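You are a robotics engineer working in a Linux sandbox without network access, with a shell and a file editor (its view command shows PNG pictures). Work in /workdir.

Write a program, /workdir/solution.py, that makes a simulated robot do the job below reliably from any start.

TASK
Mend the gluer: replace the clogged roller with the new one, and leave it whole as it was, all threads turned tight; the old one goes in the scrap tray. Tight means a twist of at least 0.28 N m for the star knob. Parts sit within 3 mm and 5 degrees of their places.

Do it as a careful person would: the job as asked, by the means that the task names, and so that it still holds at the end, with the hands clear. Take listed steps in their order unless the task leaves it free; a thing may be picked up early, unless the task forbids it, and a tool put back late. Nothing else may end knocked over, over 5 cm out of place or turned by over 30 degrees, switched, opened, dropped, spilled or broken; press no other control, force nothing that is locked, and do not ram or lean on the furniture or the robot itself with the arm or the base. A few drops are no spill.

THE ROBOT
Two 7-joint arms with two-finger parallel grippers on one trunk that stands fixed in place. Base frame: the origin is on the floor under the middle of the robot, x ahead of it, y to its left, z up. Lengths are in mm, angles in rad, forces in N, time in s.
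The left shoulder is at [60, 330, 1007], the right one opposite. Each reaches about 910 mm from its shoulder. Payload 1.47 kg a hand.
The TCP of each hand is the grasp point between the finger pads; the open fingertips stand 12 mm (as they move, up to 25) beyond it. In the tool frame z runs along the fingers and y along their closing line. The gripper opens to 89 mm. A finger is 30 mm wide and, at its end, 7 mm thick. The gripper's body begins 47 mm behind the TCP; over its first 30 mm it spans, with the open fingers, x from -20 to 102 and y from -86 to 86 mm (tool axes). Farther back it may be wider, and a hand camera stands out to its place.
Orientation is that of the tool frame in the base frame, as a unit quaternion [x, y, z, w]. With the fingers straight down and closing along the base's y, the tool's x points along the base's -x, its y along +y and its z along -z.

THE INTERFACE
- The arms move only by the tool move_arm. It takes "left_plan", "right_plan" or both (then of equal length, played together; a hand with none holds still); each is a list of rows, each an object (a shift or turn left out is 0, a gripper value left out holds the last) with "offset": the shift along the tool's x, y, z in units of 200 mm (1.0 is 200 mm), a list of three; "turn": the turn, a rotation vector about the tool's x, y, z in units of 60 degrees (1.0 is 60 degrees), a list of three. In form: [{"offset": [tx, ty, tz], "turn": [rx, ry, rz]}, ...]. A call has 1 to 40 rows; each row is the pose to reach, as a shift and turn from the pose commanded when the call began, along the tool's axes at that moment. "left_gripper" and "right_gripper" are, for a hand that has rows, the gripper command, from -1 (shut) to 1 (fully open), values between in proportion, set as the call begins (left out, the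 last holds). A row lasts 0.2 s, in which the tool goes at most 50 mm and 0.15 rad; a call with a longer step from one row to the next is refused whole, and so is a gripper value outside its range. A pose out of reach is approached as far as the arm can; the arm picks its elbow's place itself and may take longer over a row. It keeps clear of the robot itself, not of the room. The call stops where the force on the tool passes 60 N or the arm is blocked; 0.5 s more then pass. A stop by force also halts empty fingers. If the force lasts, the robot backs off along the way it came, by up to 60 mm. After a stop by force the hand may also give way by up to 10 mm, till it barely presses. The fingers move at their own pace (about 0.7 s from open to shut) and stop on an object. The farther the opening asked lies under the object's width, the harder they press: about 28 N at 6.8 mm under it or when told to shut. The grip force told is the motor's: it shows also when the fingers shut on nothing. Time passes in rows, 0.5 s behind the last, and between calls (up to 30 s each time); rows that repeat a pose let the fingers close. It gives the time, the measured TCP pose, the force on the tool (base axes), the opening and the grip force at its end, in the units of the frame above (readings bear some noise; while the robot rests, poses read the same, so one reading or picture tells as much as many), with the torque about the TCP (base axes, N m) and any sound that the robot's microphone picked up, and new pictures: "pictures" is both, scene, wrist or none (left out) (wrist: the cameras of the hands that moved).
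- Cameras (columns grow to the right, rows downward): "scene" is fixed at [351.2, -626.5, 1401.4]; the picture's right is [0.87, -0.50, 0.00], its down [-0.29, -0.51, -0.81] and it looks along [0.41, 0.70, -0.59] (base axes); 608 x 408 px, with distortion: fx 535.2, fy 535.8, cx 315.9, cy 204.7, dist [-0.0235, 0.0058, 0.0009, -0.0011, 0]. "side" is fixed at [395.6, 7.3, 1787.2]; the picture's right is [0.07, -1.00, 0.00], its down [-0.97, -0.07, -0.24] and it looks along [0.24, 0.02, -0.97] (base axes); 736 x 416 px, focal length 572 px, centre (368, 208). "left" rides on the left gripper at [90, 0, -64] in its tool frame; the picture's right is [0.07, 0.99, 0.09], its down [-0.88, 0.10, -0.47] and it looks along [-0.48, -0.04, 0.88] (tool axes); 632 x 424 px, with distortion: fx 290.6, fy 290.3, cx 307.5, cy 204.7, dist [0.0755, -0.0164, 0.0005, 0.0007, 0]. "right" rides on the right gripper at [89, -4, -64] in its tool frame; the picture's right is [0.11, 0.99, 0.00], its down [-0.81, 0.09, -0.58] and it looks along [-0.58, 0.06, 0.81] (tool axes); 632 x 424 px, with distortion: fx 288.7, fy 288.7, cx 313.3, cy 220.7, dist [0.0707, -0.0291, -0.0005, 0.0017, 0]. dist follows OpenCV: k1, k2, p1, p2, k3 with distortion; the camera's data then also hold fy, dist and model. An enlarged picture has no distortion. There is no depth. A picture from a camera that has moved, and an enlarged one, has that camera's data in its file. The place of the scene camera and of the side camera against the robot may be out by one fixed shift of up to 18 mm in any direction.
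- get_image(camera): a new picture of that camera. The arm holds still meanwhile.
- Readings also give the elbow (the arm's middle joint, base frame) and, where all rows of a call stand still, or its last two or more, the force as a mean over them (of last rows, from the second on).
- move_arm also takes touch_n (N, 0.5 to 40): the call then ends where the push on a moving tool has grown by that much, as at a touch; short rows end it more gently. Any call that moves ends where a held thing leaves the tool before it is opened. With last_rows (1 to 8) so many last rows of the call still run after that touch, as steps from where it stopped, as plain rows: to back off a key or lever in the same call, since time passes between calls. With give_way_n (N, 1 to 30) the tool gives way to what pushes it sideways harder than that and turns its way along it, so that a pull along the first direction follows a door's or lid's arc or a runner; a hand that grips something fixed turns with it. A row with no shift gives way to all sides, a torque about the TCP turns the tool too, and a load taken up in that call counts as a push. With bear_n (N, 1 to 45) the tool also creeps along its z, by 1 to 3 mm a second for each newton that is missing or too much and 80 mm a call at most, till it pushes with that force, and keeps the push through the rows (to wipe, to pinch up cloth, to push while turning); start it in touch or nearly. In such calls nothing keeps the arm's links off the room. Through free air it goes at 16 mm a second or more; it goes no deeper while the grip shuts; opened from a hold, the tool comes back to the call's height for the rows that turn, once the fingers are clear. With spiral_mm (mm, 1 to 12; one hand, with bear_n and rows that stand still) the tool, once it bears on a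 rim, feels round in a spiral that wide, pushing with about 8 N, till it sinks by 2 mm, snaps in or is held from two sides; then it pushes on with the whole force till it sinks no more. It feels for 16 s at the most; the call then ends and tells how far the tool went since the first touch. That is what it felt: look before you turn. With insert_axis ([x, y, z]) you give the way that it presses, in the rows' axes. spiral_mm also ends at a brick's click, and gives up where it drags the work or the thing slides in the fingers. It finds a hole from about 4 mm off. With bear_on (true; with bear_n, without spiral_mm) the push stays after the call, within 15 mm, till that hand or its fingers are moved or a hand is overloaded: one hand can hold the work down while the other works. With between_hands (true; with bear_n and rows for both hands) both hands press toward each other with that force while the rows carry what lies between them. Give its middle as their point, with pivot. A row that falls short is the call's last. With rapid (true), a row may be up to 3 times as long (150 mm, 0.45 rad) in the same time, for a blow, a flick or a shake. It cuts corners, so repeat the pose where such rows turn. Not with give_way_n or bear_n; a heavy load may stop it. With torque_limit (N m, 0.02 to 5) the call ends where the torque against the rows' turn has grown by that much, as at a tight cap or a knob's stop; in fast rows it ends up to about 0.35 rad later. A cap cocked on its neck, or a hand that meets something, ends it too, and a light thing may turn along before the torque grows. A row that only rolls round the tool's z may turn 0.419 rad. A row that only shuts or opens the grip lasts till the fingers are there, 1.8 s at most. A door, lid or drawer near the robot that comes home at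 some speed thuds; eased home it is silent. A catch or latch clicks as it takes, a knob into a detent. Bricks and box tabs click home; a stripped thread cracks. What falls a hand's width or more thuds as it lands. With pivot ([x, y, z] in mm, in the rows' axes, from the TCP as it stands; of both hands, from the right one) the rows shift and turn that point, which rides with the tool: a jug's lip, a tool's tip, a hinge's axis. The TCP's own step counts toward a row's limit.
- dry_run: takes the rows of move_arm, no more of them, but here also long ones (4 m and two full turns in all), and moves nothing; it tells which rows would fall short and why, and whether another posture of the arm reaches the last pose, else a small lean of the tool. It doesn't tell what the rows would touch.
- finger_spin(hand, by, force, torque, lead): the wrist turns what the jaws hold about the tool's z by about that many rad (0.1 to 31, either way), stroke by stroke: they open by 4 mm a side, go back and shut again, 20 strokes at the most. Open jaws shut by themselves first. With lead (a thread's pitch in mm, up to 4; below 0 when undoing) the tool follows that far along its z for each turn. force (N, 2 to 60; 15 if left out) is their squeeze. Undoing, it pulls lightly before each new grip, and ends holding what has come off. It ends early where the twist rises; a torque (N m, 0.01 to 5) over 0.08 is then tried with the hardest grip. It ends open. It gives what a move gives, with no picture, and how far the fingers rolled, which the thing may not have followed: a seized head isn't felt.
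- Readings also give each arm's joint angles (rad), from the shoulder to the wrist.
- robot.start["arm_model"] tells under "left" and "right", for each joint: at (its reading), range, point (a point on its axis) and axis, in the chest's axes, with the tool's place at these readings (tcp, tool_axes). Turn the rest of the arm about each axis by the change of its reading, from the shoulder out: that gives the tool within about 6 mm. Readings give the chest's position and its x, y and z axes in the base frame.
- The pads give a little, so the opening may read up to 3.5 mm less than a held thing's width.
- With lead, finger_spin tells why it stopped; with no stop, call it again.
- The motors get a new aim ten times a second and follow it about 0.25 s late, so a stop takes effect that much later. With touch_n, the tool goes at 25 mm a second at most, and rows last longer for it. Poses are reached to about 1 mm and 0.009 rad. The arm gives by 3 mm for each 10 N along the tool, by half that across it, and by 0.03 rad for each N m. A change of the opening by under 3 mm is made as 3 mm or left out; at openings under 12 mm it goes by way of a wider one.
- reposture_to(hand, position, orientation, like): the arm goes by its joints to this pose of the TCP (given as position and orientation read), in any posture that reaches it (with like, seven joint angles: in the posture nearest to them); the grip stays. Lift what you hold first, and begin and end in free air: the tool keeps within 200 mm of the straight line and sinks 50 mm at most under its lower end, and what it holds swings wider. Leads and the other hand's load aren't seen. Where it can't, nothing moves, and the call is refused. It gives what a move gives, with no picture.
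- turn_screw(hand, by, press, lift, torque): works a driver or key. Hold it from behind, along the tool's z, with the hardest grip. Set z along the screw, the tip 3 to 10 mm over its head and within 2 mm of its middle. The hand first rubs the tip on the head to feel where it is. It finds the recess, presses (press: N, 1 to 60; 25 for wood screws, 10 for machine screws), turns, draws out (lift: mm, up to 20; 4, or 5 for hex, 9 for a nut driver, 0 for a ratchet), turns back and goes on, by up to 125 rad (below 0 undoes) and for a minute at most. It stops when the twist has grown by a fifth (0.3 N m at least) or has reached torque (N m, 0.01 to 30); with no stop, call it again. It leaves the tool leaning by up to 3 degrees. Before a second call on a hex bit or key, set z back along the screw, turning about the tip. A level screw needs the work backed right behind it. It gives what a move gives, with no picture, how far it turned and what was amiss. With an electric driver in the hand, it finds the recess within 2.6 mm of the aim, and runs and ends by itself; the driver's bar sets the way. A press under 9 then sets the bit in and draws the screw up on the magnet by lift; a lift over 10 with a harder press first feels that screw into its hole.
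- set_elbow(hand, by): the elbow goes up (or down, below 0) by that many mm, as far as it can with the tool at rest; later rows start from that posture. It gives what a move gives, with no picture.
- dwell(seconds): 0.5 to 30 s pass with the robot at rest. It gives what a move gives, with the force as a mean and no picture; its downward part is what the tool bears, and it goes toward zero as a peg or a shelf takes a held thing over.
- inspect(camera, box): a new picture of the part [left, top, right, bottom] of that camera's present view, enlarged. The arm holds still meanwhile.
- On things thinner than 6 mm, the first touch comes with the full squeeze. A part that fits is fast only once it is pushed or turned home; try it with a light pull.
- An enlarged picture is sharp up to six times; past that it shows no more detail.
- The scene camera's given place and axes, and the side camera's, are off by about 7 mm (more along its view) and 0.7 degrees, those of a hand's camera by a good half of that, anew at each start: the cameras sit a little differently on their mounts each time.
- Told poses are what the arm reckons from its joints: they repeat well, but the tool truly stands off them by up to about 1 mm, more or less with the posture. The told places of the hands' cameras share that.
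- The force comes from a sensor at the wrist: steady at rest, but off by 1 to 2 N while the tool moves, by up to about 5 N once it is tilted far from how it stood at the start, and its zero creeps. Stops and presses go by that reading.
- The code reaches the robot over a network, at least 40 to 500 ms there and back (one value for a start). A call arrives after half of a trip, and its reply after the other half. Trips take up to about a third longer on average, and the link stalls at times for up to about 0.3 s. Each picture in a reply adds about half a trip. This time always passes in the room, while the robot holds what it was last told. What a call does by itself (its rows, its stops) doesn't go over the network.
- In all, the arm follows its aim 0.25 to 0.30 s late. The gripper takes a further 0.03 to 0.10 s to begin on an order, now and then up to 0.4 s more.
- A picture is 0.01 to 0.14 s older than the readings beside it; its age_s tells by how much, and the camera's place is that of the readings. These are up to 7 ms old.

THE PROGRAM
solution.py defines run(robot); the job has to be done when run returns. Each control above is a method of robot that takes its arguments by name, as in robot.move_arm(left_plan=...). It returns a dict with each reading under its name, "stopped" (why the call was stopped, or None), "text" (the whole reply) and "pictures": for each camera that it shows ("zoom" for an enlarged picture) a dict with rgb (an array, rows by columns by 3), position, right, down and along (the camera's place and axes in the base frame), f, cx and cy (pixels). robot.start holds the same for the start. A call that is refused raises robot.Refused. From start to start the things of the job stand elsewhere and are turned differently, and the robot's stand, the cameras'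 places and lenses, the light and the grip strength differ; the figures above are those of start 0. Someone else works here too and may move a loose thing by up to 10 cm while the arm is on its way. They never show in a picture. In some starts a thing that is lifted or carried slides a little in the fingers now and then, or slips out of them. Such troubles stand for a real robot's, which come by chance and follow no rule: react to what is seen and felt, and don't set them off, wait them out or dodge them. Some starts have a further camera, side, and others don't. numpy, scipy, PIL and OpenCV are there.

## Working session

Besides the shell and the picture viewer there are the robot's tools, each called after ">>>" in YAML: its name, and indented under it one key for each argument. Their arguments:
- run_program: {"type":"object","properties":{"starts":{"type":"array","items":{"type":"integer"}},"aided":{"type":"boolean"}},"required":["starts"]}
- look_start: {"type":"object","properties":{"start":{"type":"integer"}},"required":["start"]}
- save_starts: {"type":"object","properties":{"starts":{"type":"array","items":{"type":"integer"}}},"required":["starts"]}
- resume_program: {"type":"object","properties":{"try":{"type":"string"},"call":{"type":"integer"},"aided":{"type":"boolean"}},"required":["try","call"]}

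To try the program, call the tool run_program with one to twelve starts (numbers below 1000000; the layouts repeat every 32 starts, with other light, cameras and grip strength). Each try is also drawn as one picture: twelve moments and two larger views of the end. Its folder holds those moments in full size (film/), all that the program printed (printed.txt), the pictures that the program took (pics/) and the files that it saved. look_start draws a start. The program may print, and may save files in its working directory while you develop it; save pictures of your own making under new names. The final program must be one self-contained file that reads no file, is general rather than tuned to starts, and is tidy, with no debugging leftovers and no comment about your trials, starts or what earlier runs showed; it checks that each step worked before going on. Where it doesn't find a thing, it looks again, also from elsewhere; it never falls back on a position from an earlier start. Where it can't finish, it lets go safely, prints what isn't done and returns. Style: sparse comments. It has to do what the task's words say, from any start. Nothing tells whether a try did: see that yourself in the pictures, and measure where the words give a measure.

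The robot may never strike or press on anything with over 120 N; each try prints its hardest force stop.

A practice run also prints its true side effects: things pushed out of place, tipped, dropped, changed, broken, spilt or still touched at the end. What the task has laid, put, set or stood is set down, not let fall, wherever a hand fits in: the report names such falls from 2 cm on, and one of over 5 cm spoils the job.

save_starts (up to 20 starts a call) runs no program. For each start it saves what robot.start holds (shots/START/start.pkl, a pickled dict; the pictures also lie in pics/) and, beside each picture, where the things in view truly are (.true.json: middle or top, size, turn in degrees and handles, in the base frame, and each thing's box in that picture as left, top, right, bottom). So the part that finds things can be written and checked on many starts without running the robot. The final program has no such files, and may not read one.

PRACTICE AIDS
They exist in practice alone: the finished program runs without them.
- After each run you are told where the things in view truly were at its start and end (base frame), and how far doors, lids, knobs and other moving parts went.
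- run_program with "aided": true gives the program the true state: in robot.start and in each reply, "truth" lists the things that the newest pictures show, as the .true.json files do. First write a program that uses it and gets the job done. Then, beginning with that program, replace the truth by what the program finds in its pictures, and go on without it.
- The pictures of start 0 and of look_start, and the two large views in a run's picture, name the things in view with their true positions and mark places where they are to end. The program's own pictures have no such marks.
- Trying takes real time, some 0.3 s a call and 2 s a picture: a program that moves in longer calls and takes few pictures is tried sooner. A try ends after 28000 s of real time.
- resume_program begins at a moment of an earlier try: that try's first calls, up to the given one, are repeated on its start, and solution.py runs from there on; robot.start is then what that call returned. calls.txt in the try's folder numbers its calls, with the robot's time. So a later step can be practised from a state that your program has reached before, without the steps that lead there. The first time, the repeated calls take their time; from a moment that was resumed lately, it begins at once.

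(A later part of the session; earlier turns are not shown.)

```bash
cd /workdir; cat > tab.py <<'E'
import json,glob,pickle,sys
for s in range(32):
    th={}
    for f in glob.glob(f'shots/{s}/pics/*.true.json'):
        for t in json.load(open(f))['things']: th[t['name']]=t
    st=pickle.load(open(f'shots/{s}/start.pkl','rb'))
    print(s,list(st['pictures']),st['left_position'],st['right_position'],st['pictures']['scene']['position'], st['pictures']['scene']['rgb'].shape)
    for n,t in th.items():
        print('   ',n,t.get('centre',t.get('top')),t['size'],t['yaw'],t.get('tilt'),t.get('foot_top_z'))
E
python3 tab.py
```

```text
0 ['scene', 'right', 'left', 'side'] [475.6, 209.1, 1069.6] [379.1, -98.4, 1119.4] [ 351.2 -626.5 1401.4] (408, 608, 3)
    roller [696.0, -246.0, 768.0] [142.0, 42.0, 42.0] -38.0 15 [743.0, 794.0]
    bearing yoke [635.0, 66.0, 822.0] [124.0, 118.0, 16.0] -94.0 0 [814.0, 830.0]
    star knob [677.0, 63.0, 845.0] [44.0, 39.0, 28.0] -130.0 0 [831.0, 859.0]
    clogged roller [614.0, 63.0, 806.0] [142.0, 42.0, 42.0] -94.0 0 [785.0, 827.0]
    cem scrap [660.0, 324.0, 744.0] [194.0, 124.0] -105.0 None None
    scrap tray [660.0, 324.0, 758.0] [200.0, 130.0, 35.0] -105.0 0 [740.0, 775.0]
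1 ['scene', 'right', 'left', 'side'] [412.1, 211.1, 1112.8] [376.7, -106.4, 1087.0] [ 514.7 -664.4 1378. ] (408, 608, 3)
    roller [620.0, -176.0, 772.0] [142.0, 42.0, 42.0] -57.0 15 [746.0, 798.0]
    bearing yoke [632.0, 93.0, 822.0] [124.0, 118.0, 16.0] -91.0 0 [814.0, 830.0]
    star knob [674.0, 93.0, 844.0] [44.0, 39.0, 28.0] -91.0 0 [830.0, 858.0]
    clogged roller [611.0, 88.0, 806.0] [142.0, 42.0, 42.0] -91.0 0 [785.0, 827.0]
    cem scrap [698.0, 393.0, 744.0] [194.0, 124.0] -99.0 None None
    roller cradle [621.0, -175.0, 758.0] [160.0, 60.0, 36.0] -58.0 0 [740.0, 776.0]
2 ['scene', 'right', 'left', 'side'] [416.1, 202.9, 1105.0] [446.9, -121.3, 1040.3] [ 346.2  711.8 1486. ] (408, 608, 3)
    roller [702.0, -299.0, 769.0] [142.0, 42.0, 42.0] -137.0 15 [744.0, 795.0]
    bearing yoke [655.0, 69.0, 823.0] [124.0, 118.0, 16.0] -88.0 0 [815.0, 831.0]
    star knob [697.0, 71.0, 845.0] [44.0, 39.0, 28.0] -88.0 0 [831.0, 859.0]
    clogged roller [635.0, 64.0, 807.0] [142.0, 42.0, 42.0] -88.0 0 [786.0, 828.0]
    cem scrap [662.0, 371.0, 745.0] [194.0, 124.0] -94.0 None None
    roller cradle [709.0, -292.0, 759.0] [160.0, 60.0, 36.0] -36.0 0 [741.0, 777.0]
3 ['scene', 'right', 'left', 'side'] [352.8, 170.0, 1108.7] [367.1, -136.3, 1115.4] [ 699.9 -635.8 1464.3] (408, 608, 3)
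    roller [744.0, -255.0, 768.0] [142.0, 42.0, 42.0] -138.0 15 [742.0, 793.0]
    bearing yoke [652.0, -1.0, 818.0] [124.0, 118.0, 16.0] -86.0 0 [810.0, 826.0]
    star knob [694.0, 2.0, 841.0] [44.0, 39.0, 28.0] -175.0 0 [827.0, 855.0]
    clogged roller [631.0, -7.0, 802.0] [142.0, 42.0, 42.0] -86.0 0 [781.0, 823.0]
    cem scrap [635.0, 266.0, 740.0] [194.0, 124.0] -121.0 None None
4 ['scene', 'right', 'left', 'side'] [385.9, 364.2, 1103.9] [382.7, -81.0, 1063.6] [ 411.7 -440.4 1536.6] (408, 608, 3)
    roller [742.0, -137.0, 768.0] [142.0, 42.0, 42.0] -60.0 15 [742.0, 794.0]
    bearing yoke [620.0, 174.0, 818.0] [124.0, 118.0, 16.0] -84.0 0 [810.0, 826.0]
    star knob [662.0, 179.0, 840.0] [44.0, 39.0, 28.0] -84.0 0 [826.0, 854.0]
    clogged roller [600.0, 167.0, 802.0] [142.0, 42.0, 42.0] -84.0 0 [781.0, 823.0]
    cem scrap [600.0, 486.0, 740.0] [194.0, 124.0] -91.0 None None
    scrap tray [600.0, 486.0, 754.0] [200.0, 130.0, 35.0] -91.0 0 [736.0, 771.0]
5 ['scene', 'right', 'left', 'side'] [421.6, 191.6, 1070.6] [382.7, -82.8, 1107.0] [ 218.3 -862.8 1544.8] (408, 608, 3)
    roller [760.0, -207.0, 771.0] [142.0, 42.0, 42.0] 48.0 15 [746.0, 797.0]
    bearing yoke [647.0, 83.0, 825.0] [124.0, 118.0, 16.0] -87.0 0 [817.0, 833.0]
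    star knob [689.0, 86.0, 847.0] [44.0, 39.0, 28.0] 11.0 0 [833.0, 861.0]
    clogged roller [627.0, 77.0, 809.0] [142.0, 42.0, 42.0] -87.0 0 [788.0, 830.0]
    cem scrap [741.0, 303.0, 747.0] [194.0, 124.0] -62.0 None None
6 ['scene', 'right', 'left', 'side'] [406.4, 221.4, 1100.3] [373.4, -117.7, 1074.2] [ 409.4  586.4 1610. ] (408, 608, 3)
    roller [627.0, -195.0, 768.0] [142.0, 42.0, 42.0] -170.0 15 [742.0, 793.0]
    bearing yoke [645.0, 143.0, 821.0] [124.0, 118.0, 16.0] -87.0 0 [813.0, 829.0]
    star knob [687.0, 145.0, 845.0] [44.0, 39.0, 28.0] 77.0 0 [831.0, 859.0]
    clogged roller [624.0, 137.0, 805.0] [142.0, 42.0, 42.0] -87.0 0 [784.0, 826.0]
    cem scrap [664.0, 374.0, 743.0] [194.0, 124.0] -69.0 None None
    roller cradle [649.0, -199.0, 757.0] [160.0, 60.0, 36.0] -104.0 0 [739.0, 775.0]
7 ['scene', 'right', 'left', 'side'] [488.3, 287.2, 1087.2] [386.6, -64.4, 1106.0] [ 613.1  763.2 1518.8] (408, 608, 3)
    roller [582.0, -174.0, 769.0] [142.0, 42.0, 42.0] 154.0 15 [743.0, 795.0]
    bearing yoke [638.0, 108.0, 823.0] [124.0, 118.0, 16.0] -93.0 0 [815.0, 831.0]
    star knob [680.0, 106.0, 846.0] [44.0, 39.0, 28.0] -138.0 0 [832.0, 860.0]
    clogged roller [617.0, 104.0, 807.0] [142.0, 42.0, 42.0] -93.0 0 [786.0, 828.0]
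    cem scrap [667.0, 398.0, 745.0] [194.0, 124.0] -85.0 None None
    scrap tray [667.0, 398.0, 758.0] [200.0, 130.0, 35.0] -85.0 0 [741.0, 776.0]
    roller cradle [587.0, -183.0, 759.0] [160.0, 60.0, 36.0] -61.0 0 [741.0, 777.0]
8 ['scene', 'right', 'left', 'side'] [427.8, 320.6, 1048.8] [375.0, -112.6, 1066.3] [ 421.9 -329.3 1553.5] (408, 608, 3)
    roller [699.0, -88.0, 759.0] [142.0, 42.0, 42.0] -47.0 15 [733.0, 785.0]
    bearing yoke [605.0, 138.0, 813.0] [124.0, 118.0, 16.0] -87.0 0 [805.0, 821.0]
    star knob [647.0, 140.0, 836.0] [44.0, 39.0, 28.0] -11.0 0 [822.0, 850.0]
    clogged roller [585.0, 132.0, 797.0] [142.0, 42.0, 42.0] -87.0 0 [776.0, 818.0]
    cem scrap [669.0, 358.0, 735.0] [194.0, 124.0] -102.0 None None
    scrap tray [669.0, 358.0, 748.0] [200.0, 130.0, 35.0] -102.0 0 [731.0, 766.0]
9 ['scene', 'right', 'left', 'side'] [441.1, 140.9, 1031.6] [455.7, -218.2, 1049.2] [ 343.3 -671.7 1380.7] (408, 608, 3)
    roller [659.0, -281.0, 763.0] [142.0, 42.0, 42.0] -147.0 15 [737.0, 789.0]
    bearing yoke [627.0, -23.0, 817.0] [124.0, 118.0, 16.0] -95.0 0 [809.0, 825.0]
    star knob [668.0, -27.0, 840.0] [44.0, 39.0, 28.0] -125.0 0 [826.0, 854.0]
    clogged roller [605.0, -26.0, 801.0] [142.0, 42.0, 42.0] -95.0 0 [780.0, 822.0]
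    cem scrap [683.0, 249.0, 739.0] [194.0, 124.0] -128.0 None None
    roller cradle [641.0, -286.0, 753.0] [160.0, 60.0, 36.0] -82.0 0 [735.0, 771.0]
    scrap tray [683.0, 249.0, 752.0] [200.0, 130.0, 35.0] -128.0 0 [735.0, 770.0]
10 ['scene', 'right', 'left', 'side'] [391.3, 247.1, 1044.4] [433.8, -161.1, 1046.3] [ 441.   599.4 1618.2] (408, 608, 3)
    roller [768.0, -181.0, 775.0] [142.0, 42.0, 42.0] 9.0 15 [750.0, 801.0]
    bearing yoke [637.0, 92.0, 829.0] [124.0, 118.0, 16.0] -88.0 0 [821.0, 837.0]
    star knob [679.0, 93.0, 852.0] [44.0, 39.0, 28.0] 142.0 0 [838.0, 866.0]
    clogged roller [617.0, 86.0, 813.0] [142.0, 42.0, 42.0] -88.0 0 [792.0, 834.0]
    cem scrap [603.0, 342.0, 751.0] [194.0, 124.0] -100.0 None None
    scrap tray [603.0, 342.0, 765.0] [200.0, 130.0, 35.0] -100.0 0 [747.0, 782.0]
11 ['scene', 'right', 'left', 'side'] [407.6, 218.7, 1031.0] [377.3, -106.3, 1108.6] [ 545.3 -695.4 1339.7] (408, 608, 3)
    roller [663.0, -267.0, 764.0] [142.0, 42.0, 42.0] 160.0 15 [739.0, 790.0]
    bearing yoke [637.0, 63.0, 818.0] [124.0, 118.0, 16.0] -90.0 0 [810.0, 826.0]
    star knob [679.0, 63.0, 840.0] [44.0, 39.0, 28.0] -90.0 0 [826.0, 854.0]
    clogged roller [616.0, 58.0, 802.0] [142.0, 42.0, 42.0] -90.0 0 [781.0, 823.0]
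    cem scrap [647.0, 279.0, 740.0] [194.0, 124.0] -88.0 None None
    scrap tray [647.0, 279.0, 754.0] [200.0, 130.0, 35.0] -88.0 0 [736.0, 771.0]
12 ['scene', 'right', 'left', 'side'] [427.4, 177.3, 1034.9] [426.0, -180.7, 1027.8] [ 499.1 -459.  1592. ] (408, 608, 3)
    roller [722.0, -222.0, 761.0] [142.0, 42.0, 42.0] -160.0 15 [735.0, 787.0]
    bearing yoke [628.0, 57.0, 815.0] [124.0, 118.0, 16.0] -87.0 0 [807.0, 823.0]
    star knob [670.0, 59.0, 839.0] [44.0, 39.0, 28.0] -118.0 0 [825.0, 853.0]
    clogged roller [607.0, 51.0, 799.0] [142.0, 42.0, 42.0] -87.0 0 [778.0, 820.0]
    cem scrap [636.0, 320.0, 737.0] [194.0, 124.0] -63.0 None None
    scrap tray [636.0, 320.0, 750.0] [200.0, 130.0, 35.0] -63.0 0 [733.0, 768.0]
    roller cradle [725.0, -236.0, 751.0] [160.0, 60.0, 36.0] -37.0 0 [733.0, 769.0]
13 ['scene', 'right', 'left', 'side'] [384.0, 257.8, 1063.4] [385.6, -65.9, 1079.8] [ 194.2  679.9 1397.3] (408, 608, 3)
    roller [739.0, -153.0, 765.0] [142.0, 42.0, 42.0] -47.0 15 [739.0, 790.0]
    bearing yoke [696.0, 123.0, 818.0] [124.0, 118.0, 16.0] -89.0 0 [810.0, 826.0]
    star knob [738.0, 124.0, 842.0] [44.0, 39.0, 28.0] -54.0 0 [828.0, 856.0]
    clogged roller [675.0, 117.0, 802.0] [142.0, 42.0, 42.0] -89.0 0 [781.0, 823.0]
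    cem scrap [743.0, 348.0, 740.0] [194.0, 124.0] -89.0 None None
14 ['scene', 'right', 'left', 'side'] [409.9, 215.4, 1063.8] [363.7, -144.3, 1078.6] [ 246.4 -575.2 1389.3] (408, 608, 3)
    roller [775.0, -208.0, 773.0] [142.0, 42.0, 42.0] -72.0 15 [747.0, 799.0]
    bearing yoke [643.0, 16.0, 823.0] [124.0, 118.0, 16.0] -89.0 0 [815.0, 831.0]
    star knob [685.0, 17.0, 845.0] [44.0, 39.0, 28.0] 21.0 0 [831.0, 859.0]
    clogged roller [622.0, 11.0, 807.0] [142.0, 42.0, 42.0] -89.0 0 [786.0, 828.0]
    cem scrap [635.0, 258.0, 745.0] [194.0, 124.0] -100.0 None None
    scrap tray [635.0, 258.0, 759.0] [200.0, 130.0, 35.0] -100.0 0 [741.0, 776.0]
15 ['scene', 'right', 'left', 'side'] [380.6, 92.7, 1099.4] [449.6, -200.2, 1048.6] [ 628.   579.4 1573. ] (408, 608, 3)
    roller [760.0, -367.0, 775.0] [142.0, 42.0, 42.0] -43.0 15 [749.0, 801.0]
    bearing yoke [659.0, -29.0, 829.0] [124.0, 118.0, 16.0] -88.0 0 [821.0, 837.0]
    star knob [701.0, -28.0, 852.0] [44.0, 39.0, 28.0] 40.0 0 [838.0, 866.0]
    clogged roller [639.0, -35.0, 813.0] [142.0, 42.0, 42.0] -88.0 0 [792.0, 834.0]
    cem scrap [636.0, 239.0, 751.0] [194.0, 124.0] -104.0 None None
16 ['scene', 'right', 'left', 'side'] [452.3, 98.4, 1046.2] [352.2, -170.0, 1142.5] [ 316.2 -662.5 1461.3] (408, 608, 3)
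    roller [586.0, -372.0, 773.0] [142.0, 42.0, 42.0] 3.0 15 [747.0, 798.0]
    bearing yoke [623.0, -54.0, 826.0] [124.0, 118.0, 16.0] -93.0 0 [818.0, 834.0]
    star knob [665.0, -56.0, 849.0] [44.0, 39.0, 28.0] -135.0 0 [835.0, 863.0]
    clogged roller [602.0, -57.0, 810.0] [142.0, 42.0, 42.0] -93.0 0 [789.0, 831.0]
    cem scrap [613.0, 193.0, 748.0] [194.0, 124.0] -104.0 None None
    scrap tray [613.0, 193.0, 762.0] [200.0, 130.0, 35.0] -104.0 0 [744.0, 779.0]
17 ['scene', 'right', 'left', 'side'] [435.7, 154.5, 1040.2] [352.3, -171.7, 1129.8] [  256.  -1388.9  1801.8] (408, 608, 3)
    roller [753.0, -404.0, 768.0] [142.0, 42.0, 42.0] -174.0 15 [742.0, 794.0]
    bearing yoke [683.0, -52.0, 822.0] [124.0, 118.0, 16.0] -92.0 0 [814.0, 830.0]
    star knob [725.0, -53.0, 844.0] [44.0, 39.0, 28.0] -92.0 0 [830.0, 858.0]
    clogged roller [661.0, -56.0, 806.0] [142.0, 42.0, 42.0] -92.0 0 [785.0, 827.0]
    cem scrap [758.0, 222.0, 744.0] [194.0, 124.0] -68.0 None None
    scrap tray [758.0, 222.0, 757.0] [200.0, 130.0, 35.0] -68.0 0 [740.0, 775.0]
18 ['scene', 'right', 'left', 'side'] [431.2, 169.2, 1060.8] [550.7, -328.3, 1026.8] [ 272.8  628.6 1399.1] (408, 608, 3)
    roller [776.0, -325.0, 762.0] [142.0, 42.0, 42.0] -126.0 15 [736.0, 787.0]
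    bearing yoke [660.0, -10.0, 815.0] [124.0, 118.0, 16.0] -94.0 0 [807.0, 823.0]
    star knob [702.0, -14.0, 838.0] [44.0, 39.0, 28.0] -121.0 0 [824.0, 852.0]
    clogged roller [639.0, -14.0, 799.0] [142.0, 42.0, 42.0] -94.0 0 [778.0, 820.0]
    cem scrap [762.0, 236.0, 737.0] [194.0, 124.0] -132.0 None None
    roller cradle [770.0, -334.0, 751.0] [160.0, 60.0, 36.0] -81.0 0 [733.0, 769.0]
19 ['scene', 'right', 'left', 'side'] [395.4, 240.2, 1100.2] [387.3, -59.3, 1065.8] [ 398.5 -461.1 1479.3] (408, 608, 3)
    roller [763.0, -91.0, 772.0] [142.0, 42.0, 42.0] -65.0 15 [746.0, 797.0]
    bearing yoke [652.0, 146.0, 825.0] [124.0, 118.0, 16.0] -84.0 0 [817.0, 833.0]
    star knob [694.0, 151.0, 848.0] [44.0, 39.0, 28.0] 21.0 0 [834.0, 862.0]
    clogged roller [632.0, 139.0, 809.0] [142.0, 42.0, 42.0] -84.0 0 [788.0, 830.0]
    cem scrap [683.0, 371.0, 747.0] [194.0, 124.0] -65.0 None None
20 ['scene', 'right', 'left', 'side'] [414.7, 400.4, 1114.5] [390.6, -17.5, 1139.8] [1069.1  229.2 1636.8] (408, 608, 3)
    roller [657.0, -139.0, 775.0] [142.0, 42.0, 42.0] 26.0 15 [750.0, 801.0]
    bearing yoke [604.0, 198.0, 829.0] [124.0, 118.0, 16.0] -83.0 0 [821.0, 837.0]
    star knob [645.0, 203.0, 851.0] [44.0, 39.0, 28.0] -83.0 0 [837.0, 865.0]
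    clogged roller [583.0, 190.0, 813.0] [142.0, 42.0, 42.0] -83.0 0 [792.0, 834.0]
    cem scrap [543.0, 428.0, 751.0] [194.0, 124.0] -72.0 None None
    scrap tray [543.0, 428.0, 765.0] [200.0, 130.0, 35.0] -72.0 0 [747.0, 782.0]
21 ['scene', 'right', 'left', 'side'] [340.6, 193.1, 1143.8] [378.7, -99.7, 1124.6] [ -25.2  805.8 1621.2] (408, 608, 3)
    roller [731.0, -123.0, 776.0] [142.0, 42.0, 42.0] 30.0 15 [750.0, 802.0]
    bearing yoke [625.0, 103.0, 830.0] [124.0, 118.0, 16.0] -85.0 0 [822.0, 838.0]
    star knob [666.0, 107.0, 854.0] [44.0, 39.0, 28.0] 73.0 0 [840.0, 868.0]
    clogged roller [604.0, 96.0, 814.0] [142.0, 42.0, 42.0] -85.0 0 [793.0, 835.0]
    cem scrap [625.0, 334.0, 752.0] [194.0, 124.0] -91.0 None None
22 ['scene', 'right', 'left', 'side'] [379.6, 96.3, 1079.5] [398.3, -311.2, 1037.4] [ 519.4  625.5 1407.4] (408, 608, 3)
    roller [588.0, -465.0, 758.0] [142.0, 42.0, 42.0] 23.0 15 [733.0, 784.0]
    bearing yoke [642.0, -83.0, 812.0] [124.0, 118.0, 16.0] -95.0 0 [804.0, 820.0]
    star knob [684.0, -86.0, 834.0] [44.0, 39.0, 28.0] -95.0 0 [820.0, 848.0]
    clogged roller [621.0, -86.0, 796.0] [142.0, 42.0, 42.0] -95.0 0 [775.0, 817.0]
    cem scrap [663.0, 174.0, 734.0] [194.0, 124.0] -76.0 None None
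    roller cradle [593.0, -446.0, 748.0] [160.0, 60.0, 36.0] -83.0 0 [730.0, 766.0]
23 ['scene', 'right', 'left', 'side'] [416.2, 202.6, 1066.2] [373.2, -119.1, 1121.9] [ 382.3  629.9 1483.9] (408, 608, 3)
    roller [581.0, -261.0, 768.0] [142.0, 42.0, 42.0] -84.0 15 [743.0, 794.0]
    bearing yoke [623.0, 41.0, 819.0] [124.0, 118.0, 16.0] -87.0 0 [811.0, 827.0]
    star knob [665.0, 43.0, 841.0] [44.0, 39.0, 28.0] -87.0 0 [827.0, 855.0]
    clogged roller [602.0, 35.0, 803.0] [142.0, 42.0, 42.0] -87.0 0 [782.0, 824.0]
    cem scrap [620.0, 268.0, 741.0] [194.0, 124.0] -63.0 None None
    scrap tray [620.0, 268.0, 754.0] [200.0, 130.0, 35.0] -63.0 0 [737.0, 772.0]
24 ['scene', 'right', 'left', 'side'] [400.8, 232.1, 1091.7] [509.5, -73.0, 1104.5] [ 260.1  806.7 1408.5] (408, 608, 3)
    roller [629.0, -214.0, 762.0] [142.0, 42.0, 42.0] -11.0 15 [737.0, 788.0]
    bearing yoke [631.0, 165.0, 816.0] [124.0, 118.0, 16.0] -87.0 0 [808.0, 824.0]
    star knob [673.0, 167.0, 839.0] [44.0, 39.0, 28.0] 85.0 0 [825.0, 853.0]
    clogged roller [610.0, 159.0, 800.0] [142.0, 42.0, 42.0] -87.0 0 [779.0, 821.0]
    cem scrap [659.0, 431.0, 738.0] [194.0, 124.0] -58.0 None None
    roller cradle [651.0, -197.0, 752.0] [160.0, 60.0, 36.0] -81.0 0 [734.0, 770.0]
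25 ['scene', 'right', 'left', 'side'] [452.5, 284.2, 1094.2] [383.9, -76.8, 1065.0] [ 312.4 -432.7 1377.4] (408, 608, 3)
    roller [794.0, -59.0, 759.0] [142.0, 42.0, 42.0] 48.0 15 [734.0, 785.0]
    bearing yoke [645.0, 171.0, 813.0] [124.0, 118.0, 16.0] -86.0 0 [805.0, 821.0]
    star knob [687.0, 174.0, 837.0] [44.0, 39.0, 28.0] 145.0 0 [823.0, 851.0]
    clogged roller [625.0, 165.0, 797.0] [142.0, 42.0, 42.0] -86.0 0 [776.0, 818.0]
    cem scrap [727.0, 444.0, 735.0] [194.0, 124.0] -74.0 None None
26 ['scene', 'right', 'left', 'side'] [346.4, 182.8, 1130.0] [350.2, -175.3, 1137.9] [ 757.   666.7 1513.2] (408, 608, 3)
    roller [757.0, -237.0, 772.0] [142.0, 42.0, 42.0] 118.0 15 [746.0, 798.0]
    bearing yoke [661.0, -7.0, 826.0] [124.0, 118.0, 16.0] -96.0 0 [818.0, 834.0]
    star knob [702.0, -12.0, 848.0] [44.0, 39.0, 28.0] -96.0 0 [834.0, 862.0]
    clogged roller [639.0, -10.0, 810.0] [142.0, 42.0, 42.0] -96.0 0 [789.0, 831.0]
    cem scrap [682.0, 280.0, 748.0] [194.0, 124.0] -100.0 None None
27 ['scene', 'right', 'left', 'side'] [390.3, 371.1, 1051.3] [460.6, -45.0, 1124.3] [ 356.8  902.1 1866.2] (408, 608, 3)
    roller [597.0, -79.0, 776.0] [142.0, 42.0, 42.0] 13.0 15 [751.0, 802.0]
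    bearing yoke [603.0, 185.0, 830.0] [124.0, 118.0, 16.0] -85.0 0 [822.0, 838.0]
    star knob [645.0, 188.0, 853.0] [44.0, 39.0, 28.0] -117.0 0 [839.0, 867.0]
    clogged roller [582.0, 178.0, 814.0] [142.0, 42.0, 42.0] -85.0 0 [793.0, 835.0]
    cem scrap [686.0, 448.0, 752.0] [194.0, 124.0] -81.0 None None
    roller cradle [613.0, -83.0, 766.0] [160.0, 60.0, 36.0] -67.0 0 [748.0, 784.0]
    scrap tray [686.0, 448.0, 766.0] [200.0, 130.0, 35.0] -81.0 0 [748.0, 783.0]
28 ['scene', 'right', 'left', 'side'] [387.1, 61.6, 1076.6] [370.4, -277.4, 1102.5] [ 293.4  568.5 1457.3] (408, 608, 3)
    roller [542.0, -363.0, 781.0] [142.0, 42.0, 42.0] -86.0 15 [755.0, 806.0]
    bearing yoke [634.0, -104.0, 831.0] [124.0, 118.0, 16.0] -96.0 0 [823.0, 839.0]
    star knob [676.0, -108.0, 853.0] [44.0, 39.0, 28.0] -96.0 0 [839.0, 867.0]
    clogged roller [613.0, -107.0, 815.0] [142.0, 42.0, 42.0] -96.0 0 [794.0, 836.0]
    cem scrap [636.0, 184.0, 753.0] [194.0, 124.0] -103.0 None None
    roller cradle [543.0, -363.0, 767.0] [160.0, 60.0, 36.0] -86.0 0 [749.0, 785.0]
    scrap tray [636.0, 184.0, 766.0] [200.0, 130.0, 35.0] -103.0 0 [749.0, 784.0]
29 ['scene', 'right', 'left', 'side'] [441.1, 300.7, 1038.3] [460.7, -45.9, 1102.9] [ 483.2 -303.  1591.7] (408, 608, 3)
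    roller [757.0, -62.0, 758.0] [142.0, 42.0, 42.0] -161.0 15 [733.0, 784.0]
    bearing yoke [635.0, 186.0, 812.0] [124.0, 118.0, 16.0] -83.0 0 [804.0, 820.0]
    star knob [676.0, 191.0, 835.0] [44.0, 39.0, 28.0] 107.0 0 [821.0, 849.0]
    clogged roller [614.0, 179.0, 796.0] [142.0, 42.0, 42.0] -83.0 0 [775.0, 817.0]
    cem scrap [574.0, 460.0, 734.0] [194.0, 124.0] -76.0 None None
    scrap tray [574.0, 460.0, 748.0] [200.0, 130.0, 35.0] -76.0 0 [730.0, 765.0]
30 ['scene', 'right', 'left', 'side'] [417.3, 199.4, 1110.5] [371.0, -123.9, 1095.0] [ 345.5  736.  1361.4] (408, 608, 3)
    roller [724.0, -230.0, 780.0] [142.0, 42.0, 42.0] -141.0 15 [754.0, 806.0]
    bearing yoke [648.0, 21.0, 830.0] [124.0, 118.0, 16.0] -89.0 0 [822.0, 838.0]
    star knob [690.0, 22.0, 853.0] [44.0, 39.0, 28.0] 163.0 0 [839.0, 867.0]
    clogged roller [627.0, 15.0, 814.0] [142.0, 42.0, 42.0] -89.0 0 [793.0, 835.0]
    cem scrap [649.0, 282.0, 752.0] [194.0, 124.0] -89.0 None None
    scrap tray [649.0, 282.0, 766.0] [200.0, 130.0, 35.0] -89.0 0 [748.0, 783.0]
31 ['scene', 'right', 'left', 'side'] [366.5, 137.6, 1111.0] [355.6, -163.2, 1103.2] [ 183.8 -934.5 1620.1] (408, 608, 3)
    roller [570.0, -313.0, 773.0] [142.0, 42.0, 42.0] -137.0 15 [747.0, 799.0]
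    bearing yoke [621.0, -70.0, 823.0] [124.0, 118.0, 16.0] -94.0 0 [815.0, 831.0]
    star knob [663.0, -73.0, 846.0] [44.0, 39.0, 28.0] 123.0 0 [832.0, 860.0]
    clogged roller [599.0, -73.0, 807.0] [142.0, 42.0, 42.0] -94.0 0 [786.0, 828.0]
    cem scrap [596.0, 201.0, 745.0] [194.0, 124.0] -93.0 None None
    scrap tray [596.0, 201.0, 759.0] [200.0, 130.0, 35.0] -93.0 0 [741.0, 776.0]
    roller cradle [571.0, -314.0, 759.0] [160.0, 60.0, 36.0] -137.0 0 [741.0, 777.0]
```

```bash
cd /workdir; mkdir -p v; cat > mont.py <<'E'
import sys,cv2,numpy as np
def mont(files,out,cols=3,scale=1.0,labels=True):
    ims=[cv2.imread(f) if isinstance(f,str) else f for f in files]
    ims=[cv2.resize(i,None,fx=scale,fy=scale,interpolation=cv2.INTER_AREA if scale<1 else cv2.INTER_CUBIC) for i in ims]
    h=max(i.shape[0] for i in ims);w=max(i.shape[1] for i in ims)
    rows=(len(ims)+cols-1)//cols
    M=np.zeros((rows*h,cols*w,3),np.uint8)
    for k,i in enumerate(ims):
        i=i.copy()
        if labels and isinstance(files[k],str): cv2.putText(i,files[k][-30:],(3,14),0,0.45,(0,255,255),1)
        M[k//cols*h:k//cols*h+i.shape[0],k%cols*w:k%cols*w+i.shape[1]]=i
    cv2.imwrite(out,M)
if __name__=='__main__':
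    mont(sys.argv[4:],sys.argv[1],int(sys.argv[2]),float(sys.argv[3]))
E
python3 mont.py v/a.png 3 0.85 $(for i in 1 2 3 4 5 6 7 8 9 10 11 12; do echo shots/$i/pics/000_side.png; done); python3 -c "import cv2,scipy,numpy;print(cv2.__version__,scipy.__version__,numpy.__version__)"
```

```text
4.12.0 1.16.1 2.3.5
```

View /workdir/v/a.png

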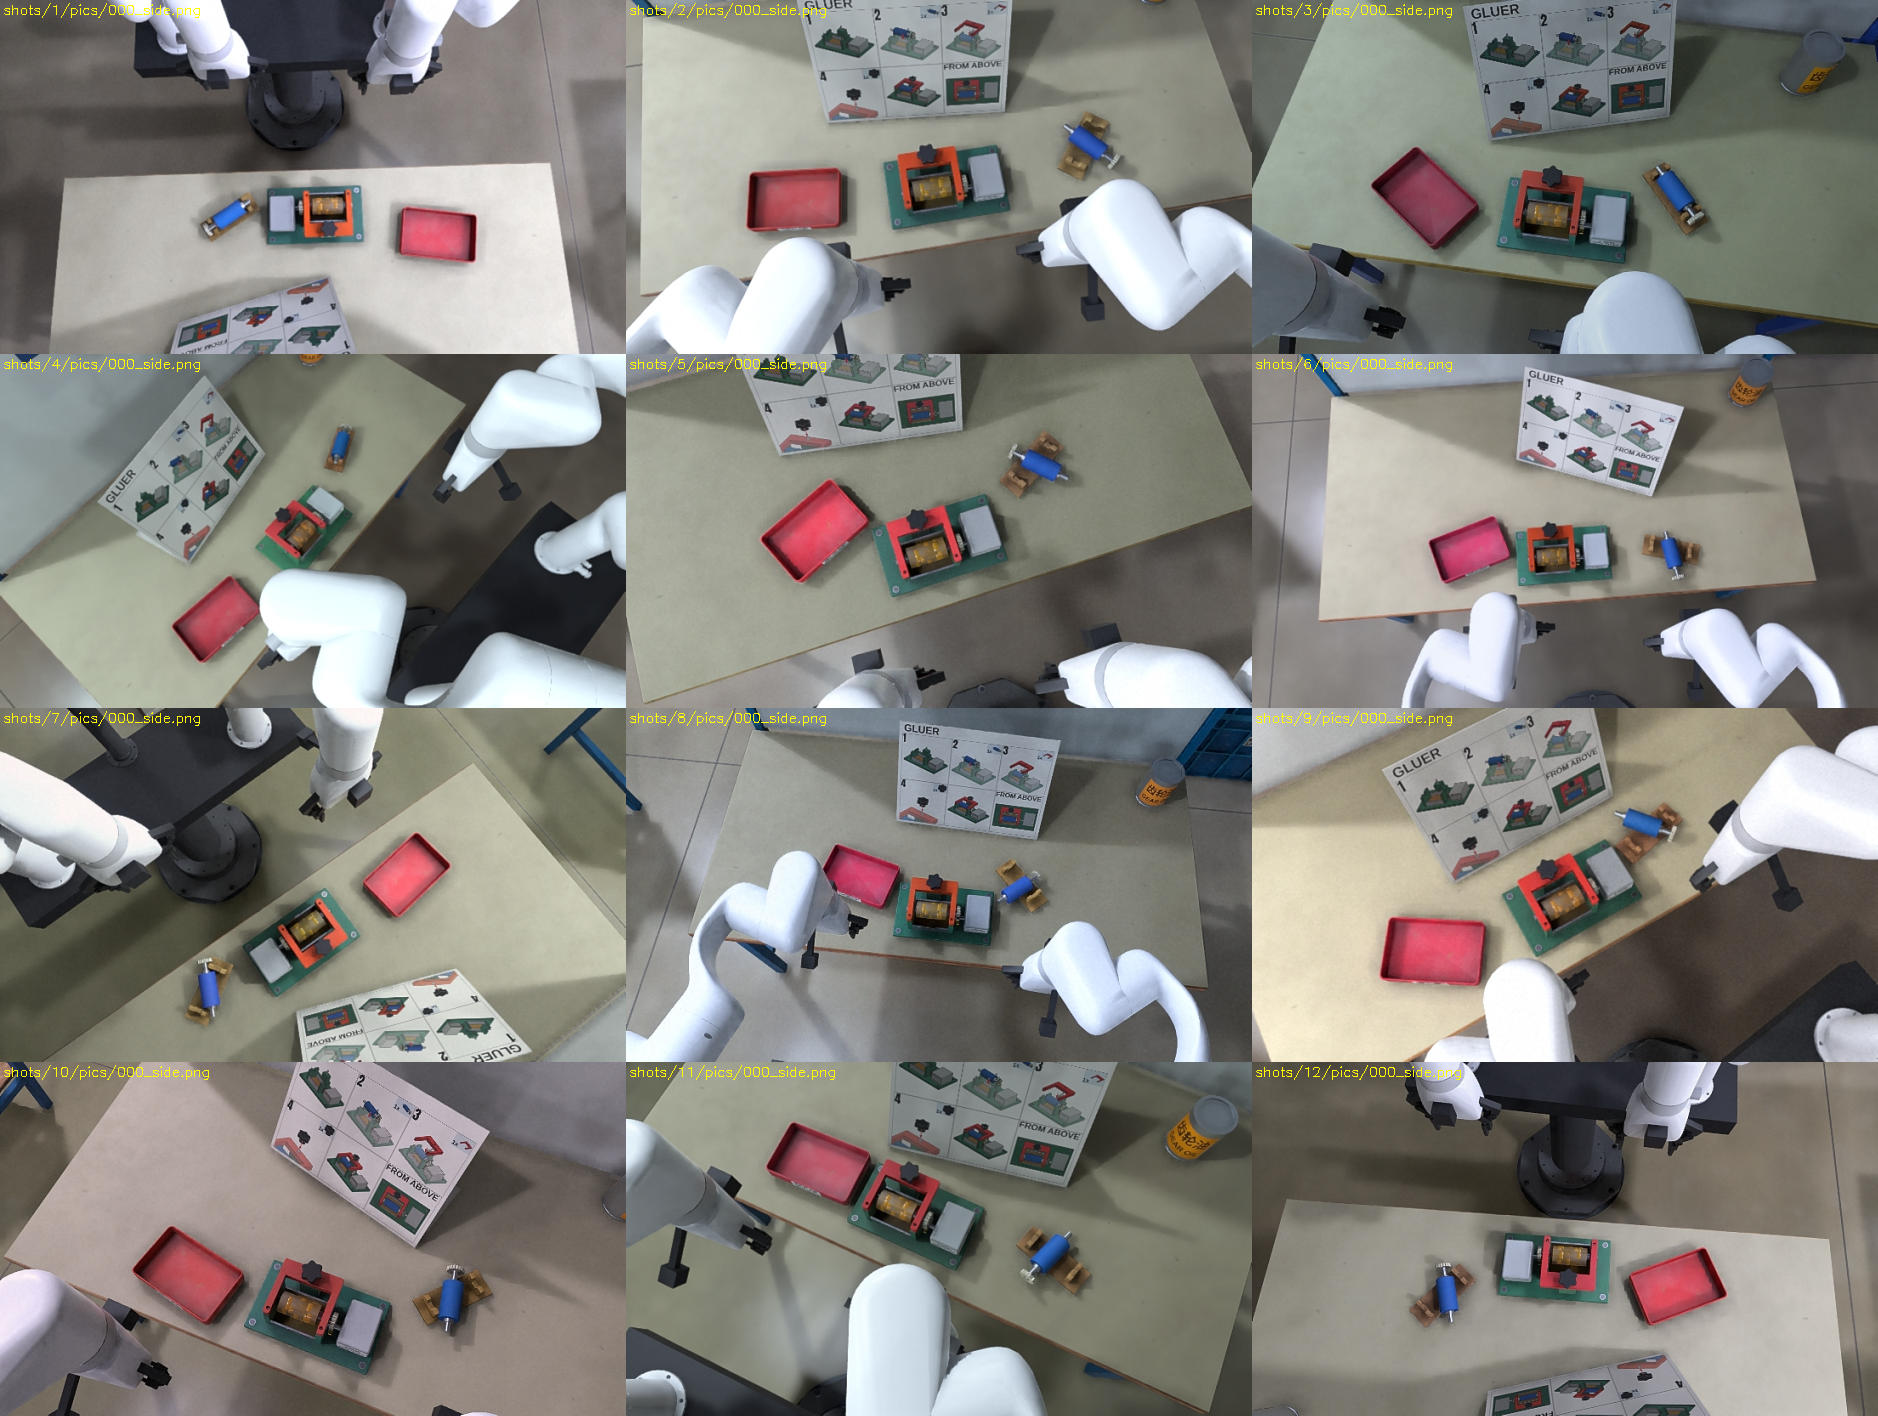

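```bash
cd /workdir; cat > lib0.py <<'E'
import math, pickle
import numpy as np, cv2
from scipy.spatial.transform import Rotation as Rot

def unit(v):
    v=np.asarray(v,float); return v/np.linalg.norm(v)
def rz(a): return Rot.from_euler('z',a,degrees=True).as_matrix()
DOWN=np.diag([-1.,1.,-1.])
def down(yaw): return rz(yaw)@DOWN

class Arm:
    def __init__(s,robot,side):
        s.robot=robot; s.side=side; s.take(robot.start)
    def take(s,r):
        s.r=r; h=s.side
        s.p=np.array(r[h+'_position'],float); s.R=Rot.from_quat(r[h+'_orientation']).as_matrix()
        s.width=r[h+'_width']; s.f=np.array(r[h+'_ft_force']); s.tq=np.array(r[h+'_wrist_torque']); s.q=np.array(r[h+'_joint angles'])
        return r
    def rows(s,p,R,step=40,turn=0.12,hold=0):
        d=s.R.T@(np.asarray(p,float)-s.p); w=Rot.from_matrix(s.R.T@R).as_rotvec()
        n=max(1,math.ceil(np.linalg.norm(d)/step),math.ceil(np.linalg.norm(w)/turn))
        rows=[{'offset':list(d*k/n/200),'turn':list(w*k/n/(math.pi/3))} for k in range(1,n+1)]
        return rows+[rows[-1]]*hold
    def go(s,p=None,R=None,grip=None,step=40,turn=0.12,hold=0,**kw):
        p=s.p if p is None else p; R=s.R if R is None else R
        if grip is not None: kw[s.side+'_gripper']=float(np.clip(grip/88.8*2-1,-1,1))
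        rows=s.rows(p,R,step,turn,hold)
        r=s.take(s.robot.move_arm(**{s.side+'_plan':rows[:40]},**kw))
        print(s.side,'go',np.round(p,1),'->',s.p,'rot err %.3f'%np.linalg.norm(Rot.from_matrix(s.R.T@R).as_rotvec()),'w',s.width,'f',s.f,'tq',s.tq,'q',s.q,r['stopped'])
        return r
E
cat > ex1.py <<'E'
def run(robot):
    T={t['name']:t for t in robot.start['truth']} if isinstance(robot.start['truth'],list) else robot.start['truth']
    print(robot.start['truth'])
    L=Arm(robot,'left'); R=Arm(robot,'right')
    y=np.array(T['bearing yoke']['centre'])
    robot.inspect(camera='scene',box=[330,70,570,340])
    robot.inspect(camera='scene',box=[210,180,360,340])
    robot.inspect(camera='side',box=[285,150,450,275])
    R.go([450,-300,1100])
    L.go(y+[0,0,130],down(0))
    r=robot.get_image(camera='left'); print(r['text'])
    r=robot.inspect(camera='left',box=[200,100,440,300]); print(r['text']); print({k:v for k,v in r['pictures']['zoom'].items() if k!='rgb'})
    L.go(y+[-40,0,70],down(0)); robot.get_image(camera='left')
    L.go(y+[0,0,100],down(-60)); robot.get_image(camera='left')
    L.go(y+[0,0,100],down(-90)); robot.get_image(camera='left')
    L.go(y+[0,0,100],down(0))
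    L.go(y+[0,0,100],down(60)); robot.get_image(camera='left')
    L.go(y+[0,0,100],down(90)); robot.get_image(camera='left')
    L.go(y+[-100,0,200],down(0)@Rot.from_euler('y',-30,degrees=True).as_matrix()); robot.get_image(camera='left')
    c=np.array(T['roller']['centre'])
    R.go(c+[0,0,110],down(0)); robot.get_image(camera='right')
    R.go(c+[0,0,110],down(50)); robot.get_image(camera='right')
    R.go(c+[0,0,110],down(-40)); robot.get_image(camera='right')
E
cat lib0.py ex1.py > solution.py
```

```text
(no output)
```

>>> run_program:
  starts: [0]
  aided: true

```text
start 0: the program ran to its end; ended at 34 s after 26 calls; force stops 0; side effects: none; picture: runs/003_start0/film.png
truly, at the start (base frame, mm): roller middle [696.0, -246.0, 768.0], turned -38.0 degrees; bearing yoke middle [635.0, 66.0, 822.0], turned -94.0 degrees; star knob middle [677.0, 63.0, 845.0], turned -130.0 degrees; clogged roller middle [614.0, 63.0, 806.0], turned -94.0 degrees; cem scrap top [660.0, 324.0, 744.0], turned -105.0 degrees; scrap tray middle [660.0, 324.0, 758.0], turned -105.0 degrees
truly, at the end (base frame, mm): roller middle [696.0, -246.0, 768.0], turned -38.0 degrees; bearing yoke middle [635.0, 66.0, 822.0], turned -94.0 degrees; star knob middle [677.0, 63.0, 845.0], turned -130.0 degrees; clogged roller middle [614.0, 63.0, 806.0], turned -94.0 degrees; cem scrap top [660.0, 324.0, 744.0], turned -105.0 degrees; roller cradle middle [689.0, -246.0, 758.0], turned -95.0 degrees; leaflet middle [912.0, -42.0, 873.0], turned -93.0 degrees; scrap tray middle [660.0, 324.0, 758.0], turned -105.0 degrees; sealed gear oil tin middle [1006.0, -553.0, 805.0], turned -138.0 degrees
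], 'size': [194.0, 124.0], 'yaw': -105.0}, {'name': 'scrap tray', 'centre': [660.0, 324.0, 758.0], 'size': [200.0, 130.0, 35.0], 'yaw': -105.0, 'tilt': 0, 'foot_top_z': [740.0, 775.0]}]
right go [ 450 -300 1100] -> [ 450.1 -300.4 1100.3] rot err 0.003 w 88.8 f [-0.2  0.  -0.2] tq [-0.01 -0.03  0.  ] q [ 0.689 -0.337 -0.501  1.951 -0.159  1.491 -2.916] None
left go [635.  66. 952.] -> [635.1  65.7 953.2] rot err 0.003 w 88.8 f [0.  0.3 0.5] tq [-0.05  0.   -0.01] q [ 2.918 -0.908 -1.967  1.215 -0.817  1.501 -2.316] None
taken
2.12 times; it has an f, cx and cy of its own
{'position': array([ 544.4,   65.1, 1018.6]), 'right': array([-0.0701,  0.9937, -0.0878]), 'down': array([0.8761, 0.1034, 0.4708]), 'along': array([ 0.477 , -0.0439, -0.8779]), 'f': 616.8, 'cx': 290.5, 'cy': 220.4, 'age_s': 0.05}
left go [595.  66. 892.] -> [594.9  65.9 891.1] rot err 0.004 w 88.8 f [ 0.  -0.1  0.1] tq [0.01 0.   0.01] q [ 2.766 -0.892 -1.929  1.546 -0.859  1.311 -2.194] None
left go [635.  66. 922.] -> [630.6  66.2 918.3] rot err 0.117 w 88.8 f [0.  0.2 0.3] tq [-0.01  0.    0.  ] q [ 2.84  -1.419 -1.323  1.278 -1.489  1.845 -3.065] None
left go [635.  66. 922.] -> [630.7  66.3 917.9] rot err 0.642 w 88.8 f [0.1 0.1 0. ] tq [-0.02  0.02 -0.01] q [ 2.84  -1.417 -1.325  1.278 -1.489  1.847 -3.063] None
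left go [635.  66. 922.] -> [634.8  65.5 922.3] rot err 0.006 w 88.8 f [ 0.   0.  -0.1] tq [0.01 0.   0.  ] q [ 2.855 -1.388 -1.351  1.241 -1.461  1.836 -2.147] None
left go [635.  66. 922.] -> [635.5  66.7 921.4] rot err 0.004 w 88.8 f [-0.1  0.2  0.2] tq [-0.01  0.01  0.  ] q [ 2.85  -1.381 -1.363  1.244 -1.452  1.826 -1.103] None
left go [635.  66. 922.] -> [634.9  66.3 922.3] rot err 0.008 w 88.8 f [ 0.5 -0.3  0. ] tq [0.06 0.05 0.01] q [ 2.848 -1.358 -1.391  1.243 -1.422  1.808 -0.59 ] None
left go [ 535.   66. 1022.] -> [ 534.2   65.1 1022.3] rot err 0.008 w 88.8 f [ 0.4  0.2 -0.1] tq [ 0.    0.03 -0.01] q [ 2.48  -1.262 -1.138  2.032 -1.627  1.726 -1.756] None
right go [ 696. -246.  878.] -> [ 696.5 -246.8  877.8] rot err 0.002 w 88.8 f [ 0.4 -0.4 -0.8] tq [0.04 0.07 0.  ] q [ 0.213  0.677 -0.119  1.344  0.082  1.127 -3.056] None
right go [ 696. -246.  878.] -> [ 695.2 -245.1  878.1] rot err 0.261 w 88.8 f [ 0.2 -0.2 -0.3] tq [0.02 0.04 0.  ] q [-0.579  1.496  1.805  1.267 -1.573  1.817 -3.058] None
right go [ 696. -246.  878.] -> [ 696.7 -246.7  877.9] rot err 0.007 w 88.8 f [ 0.  -0.2 -0.6] tq [0.03 0.   0.  ] q [-0.576  1.491  1.801  1.253 -1.567  1.813 -1.761] None
```

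```bash
cd /workdir; ls runs/003_start0 runs/003_start0/pics; cat runs/003_start0/calls.txt | cut -c1-200; head -c 1500 runs/003_start0/printed.txt
```

```text
runs/003_start0:
calls.txt
film
film.png
pics
printed.txt
solution.py

runs/003_start0/pics:
000_left.json
000_left.png
000_right.json
000_right.png
000_scene.json
000_scene.png
000_side.json
000_side.png
001_zoom.json
001_zoom.png
002_zoom.json
002_zoom.png
003_zoom.json
003_zoom.png
007_left.json
007_left.png
008_zoom.json
008_zoom.png
010_left.json
010_left.png
012_left.json
012_left.png
015_left.json
015_left.png
019_left.json
019_left.png
021_left.json
021_left.png
024_left.json
024_left.png
026_right.json
026_right.png
029_right.json
029_right.png
031_right.json
031_right.png
1 0.2 s inspect
2 0.6 s inspect
3 0.9 s inspect
4 3.0 s move_arm
5 5.2 s move_arm
6 5.5 s get_image
7 5.9 s inspect
8 7.2 s move_arm
9 7.4 s get_image
10 10.2 s move_arm
11 10.4 s get_image
12 11.5 s move_arm
13 11.8 s get_image
14 14.3 s move_arm
15 17.0 s move_arm
16 17.2 s get_image
17 19.2 s move_arm
18 19.5 s get_image
19 23.3 s move_arm
20 23.5 s get_image
21 26.4 s move_arm
22 26.7 s get_image
23 29.8 s move_arm
24 30.0 s get_image
25 33.9 s move_arm
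26 34.2 s get_image
[{'name': 'roller', 'centre': [696.0, -246.0, 768.0], 'size': [142.0, 42.0, 42.0], 'yaw': -38.0, 'tilt': 15, 'foot_top_z': [743.0, 794.0]}, {'name': 'bearing yoke', 'centre': [635.0, 66.0, 822.0], 'size': [124.0, 118.0, 16.0], 'yaw': -94.0, 'tilt': 0, 'foot_top_z': [814.0, 830.0]}, {'name': 'star knob', 'centre': [677.0, 63.0, 845.0], 'size': [44.0, 39.0, 28.0], 'yaw': -130.0, 'tilt': 0, 'foot_top_z': [831.0, 859.0]}, {'name': 'clogged roller', 'centre': [614.0, 63.0, 806.0], 'size': [142.0, 42.0, 42.0], 'yaw': -94.0, 'tilt': 0, 'foot_top_z': [785.0, 827.0]}, {'name': 'cem scrap', 'top': [660.0, 324.0, 744.0], 'size': [194.0, 124.0], 'yaw': -105.0}, {'name': 'scrap tray', 'centre': [660.0, 324.0, 758.0], 'size': [200.0, 130.0, 35.0], 'yaw': -105.0, 'tilt': 0, 'foot_top_z': [740.0, 775.0]}]
right go [ 450 -300 1100] -> [ 450.1 -300.4 1100.3] rot err 0.003 w 88.8 f [-0.2  0.  -0.2] tq [-0.01 -0.03  0.  ] q [ 0.689 -0.337 -0.501  1.951 -0.159  1.491 -2.916] None
left go [635.  66. 952.] -> [635.1  65.7 953.2] rot err 0.003 w 88.8 f [0.  0.3 0.5] tq [-0.05  0.   -0.01] q [ 2.918 -0.908 -1.967  1.215 -0.817  1.501 -2.316] None
taken
2.12 times; it has an f, cx and cy of its own
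{'position': array([ 544.4,   65.1, 1018.6]), 'right': array([-0.0701,  0.9937, -0.0878]), 'down': array([0.8761, 0.1034, 0.4708]), 'along': array([ 0.477 , -0.0439, -0.8779]), 'f': 616.8, 'cx': 290.5, 'cy': 220.4, 'age_s': 0.05}
left go [595.  66. 892.] -> [594.9  65.9 891.1] rot err 0.004 w 88.8 f [ 0.  -
```

View /workdir/runs/003_start0/film.png

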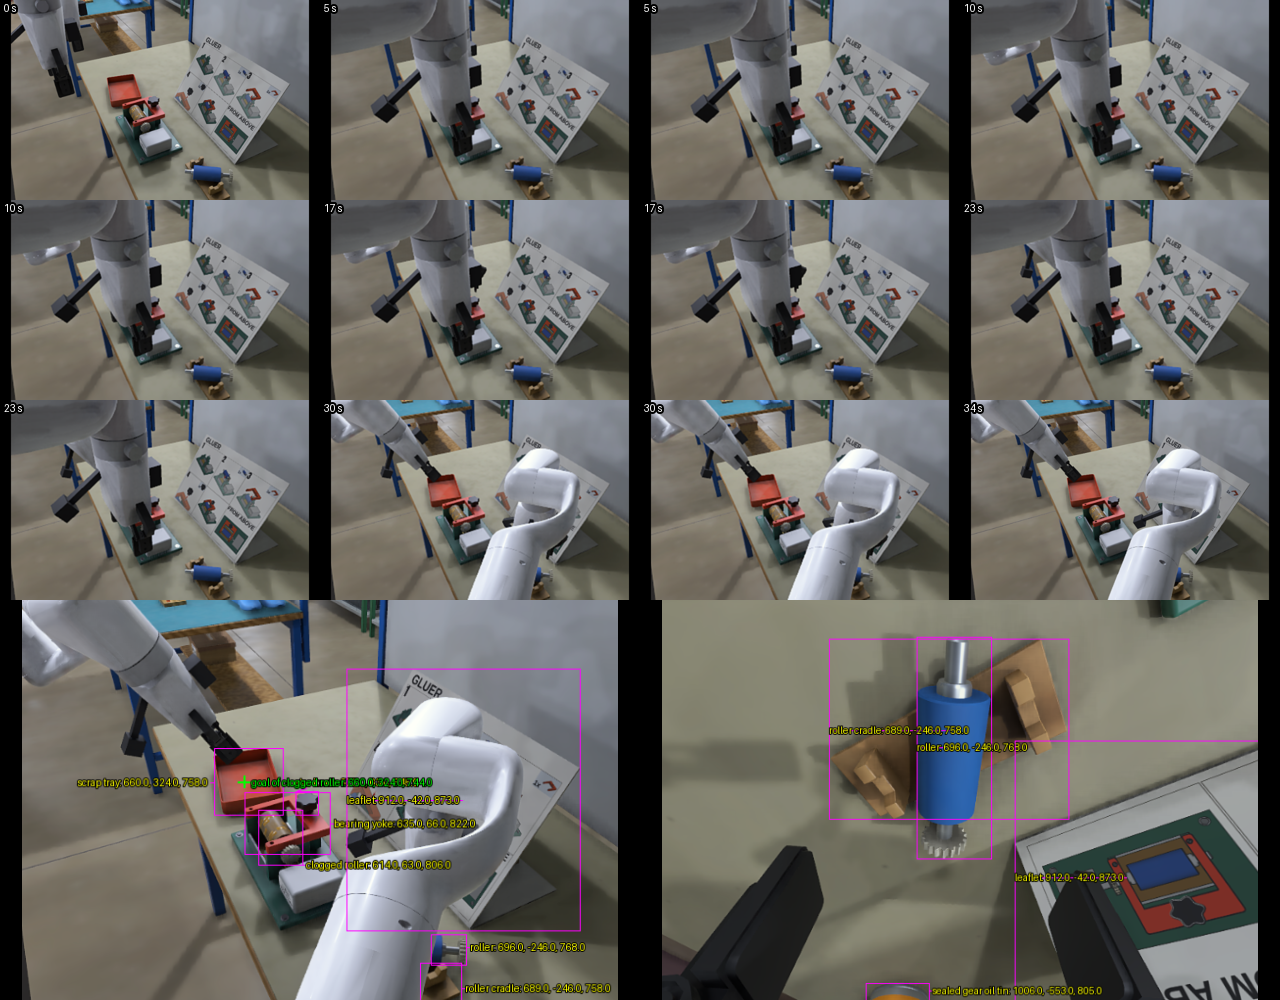

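```bash
cd /workdir; P=runs/003_start0/pics; python3 mont.py v/a.png 2 1.5 $P/001_zoom.png $P/002_zoom.png $P/003_zoom.png $P/008_zoom.png;  python3 mont.py v/b.png 2 1.5 $P/007_left.png $P/010_left.png $P/012_left.png $P/019_left.png $P/021_left.png $P/024_left.png; python3 mont.py v/c.png 2 1.5 $P/026_right.png $P/029_right.png $P/031_right.png
```

```text
(no output)
```

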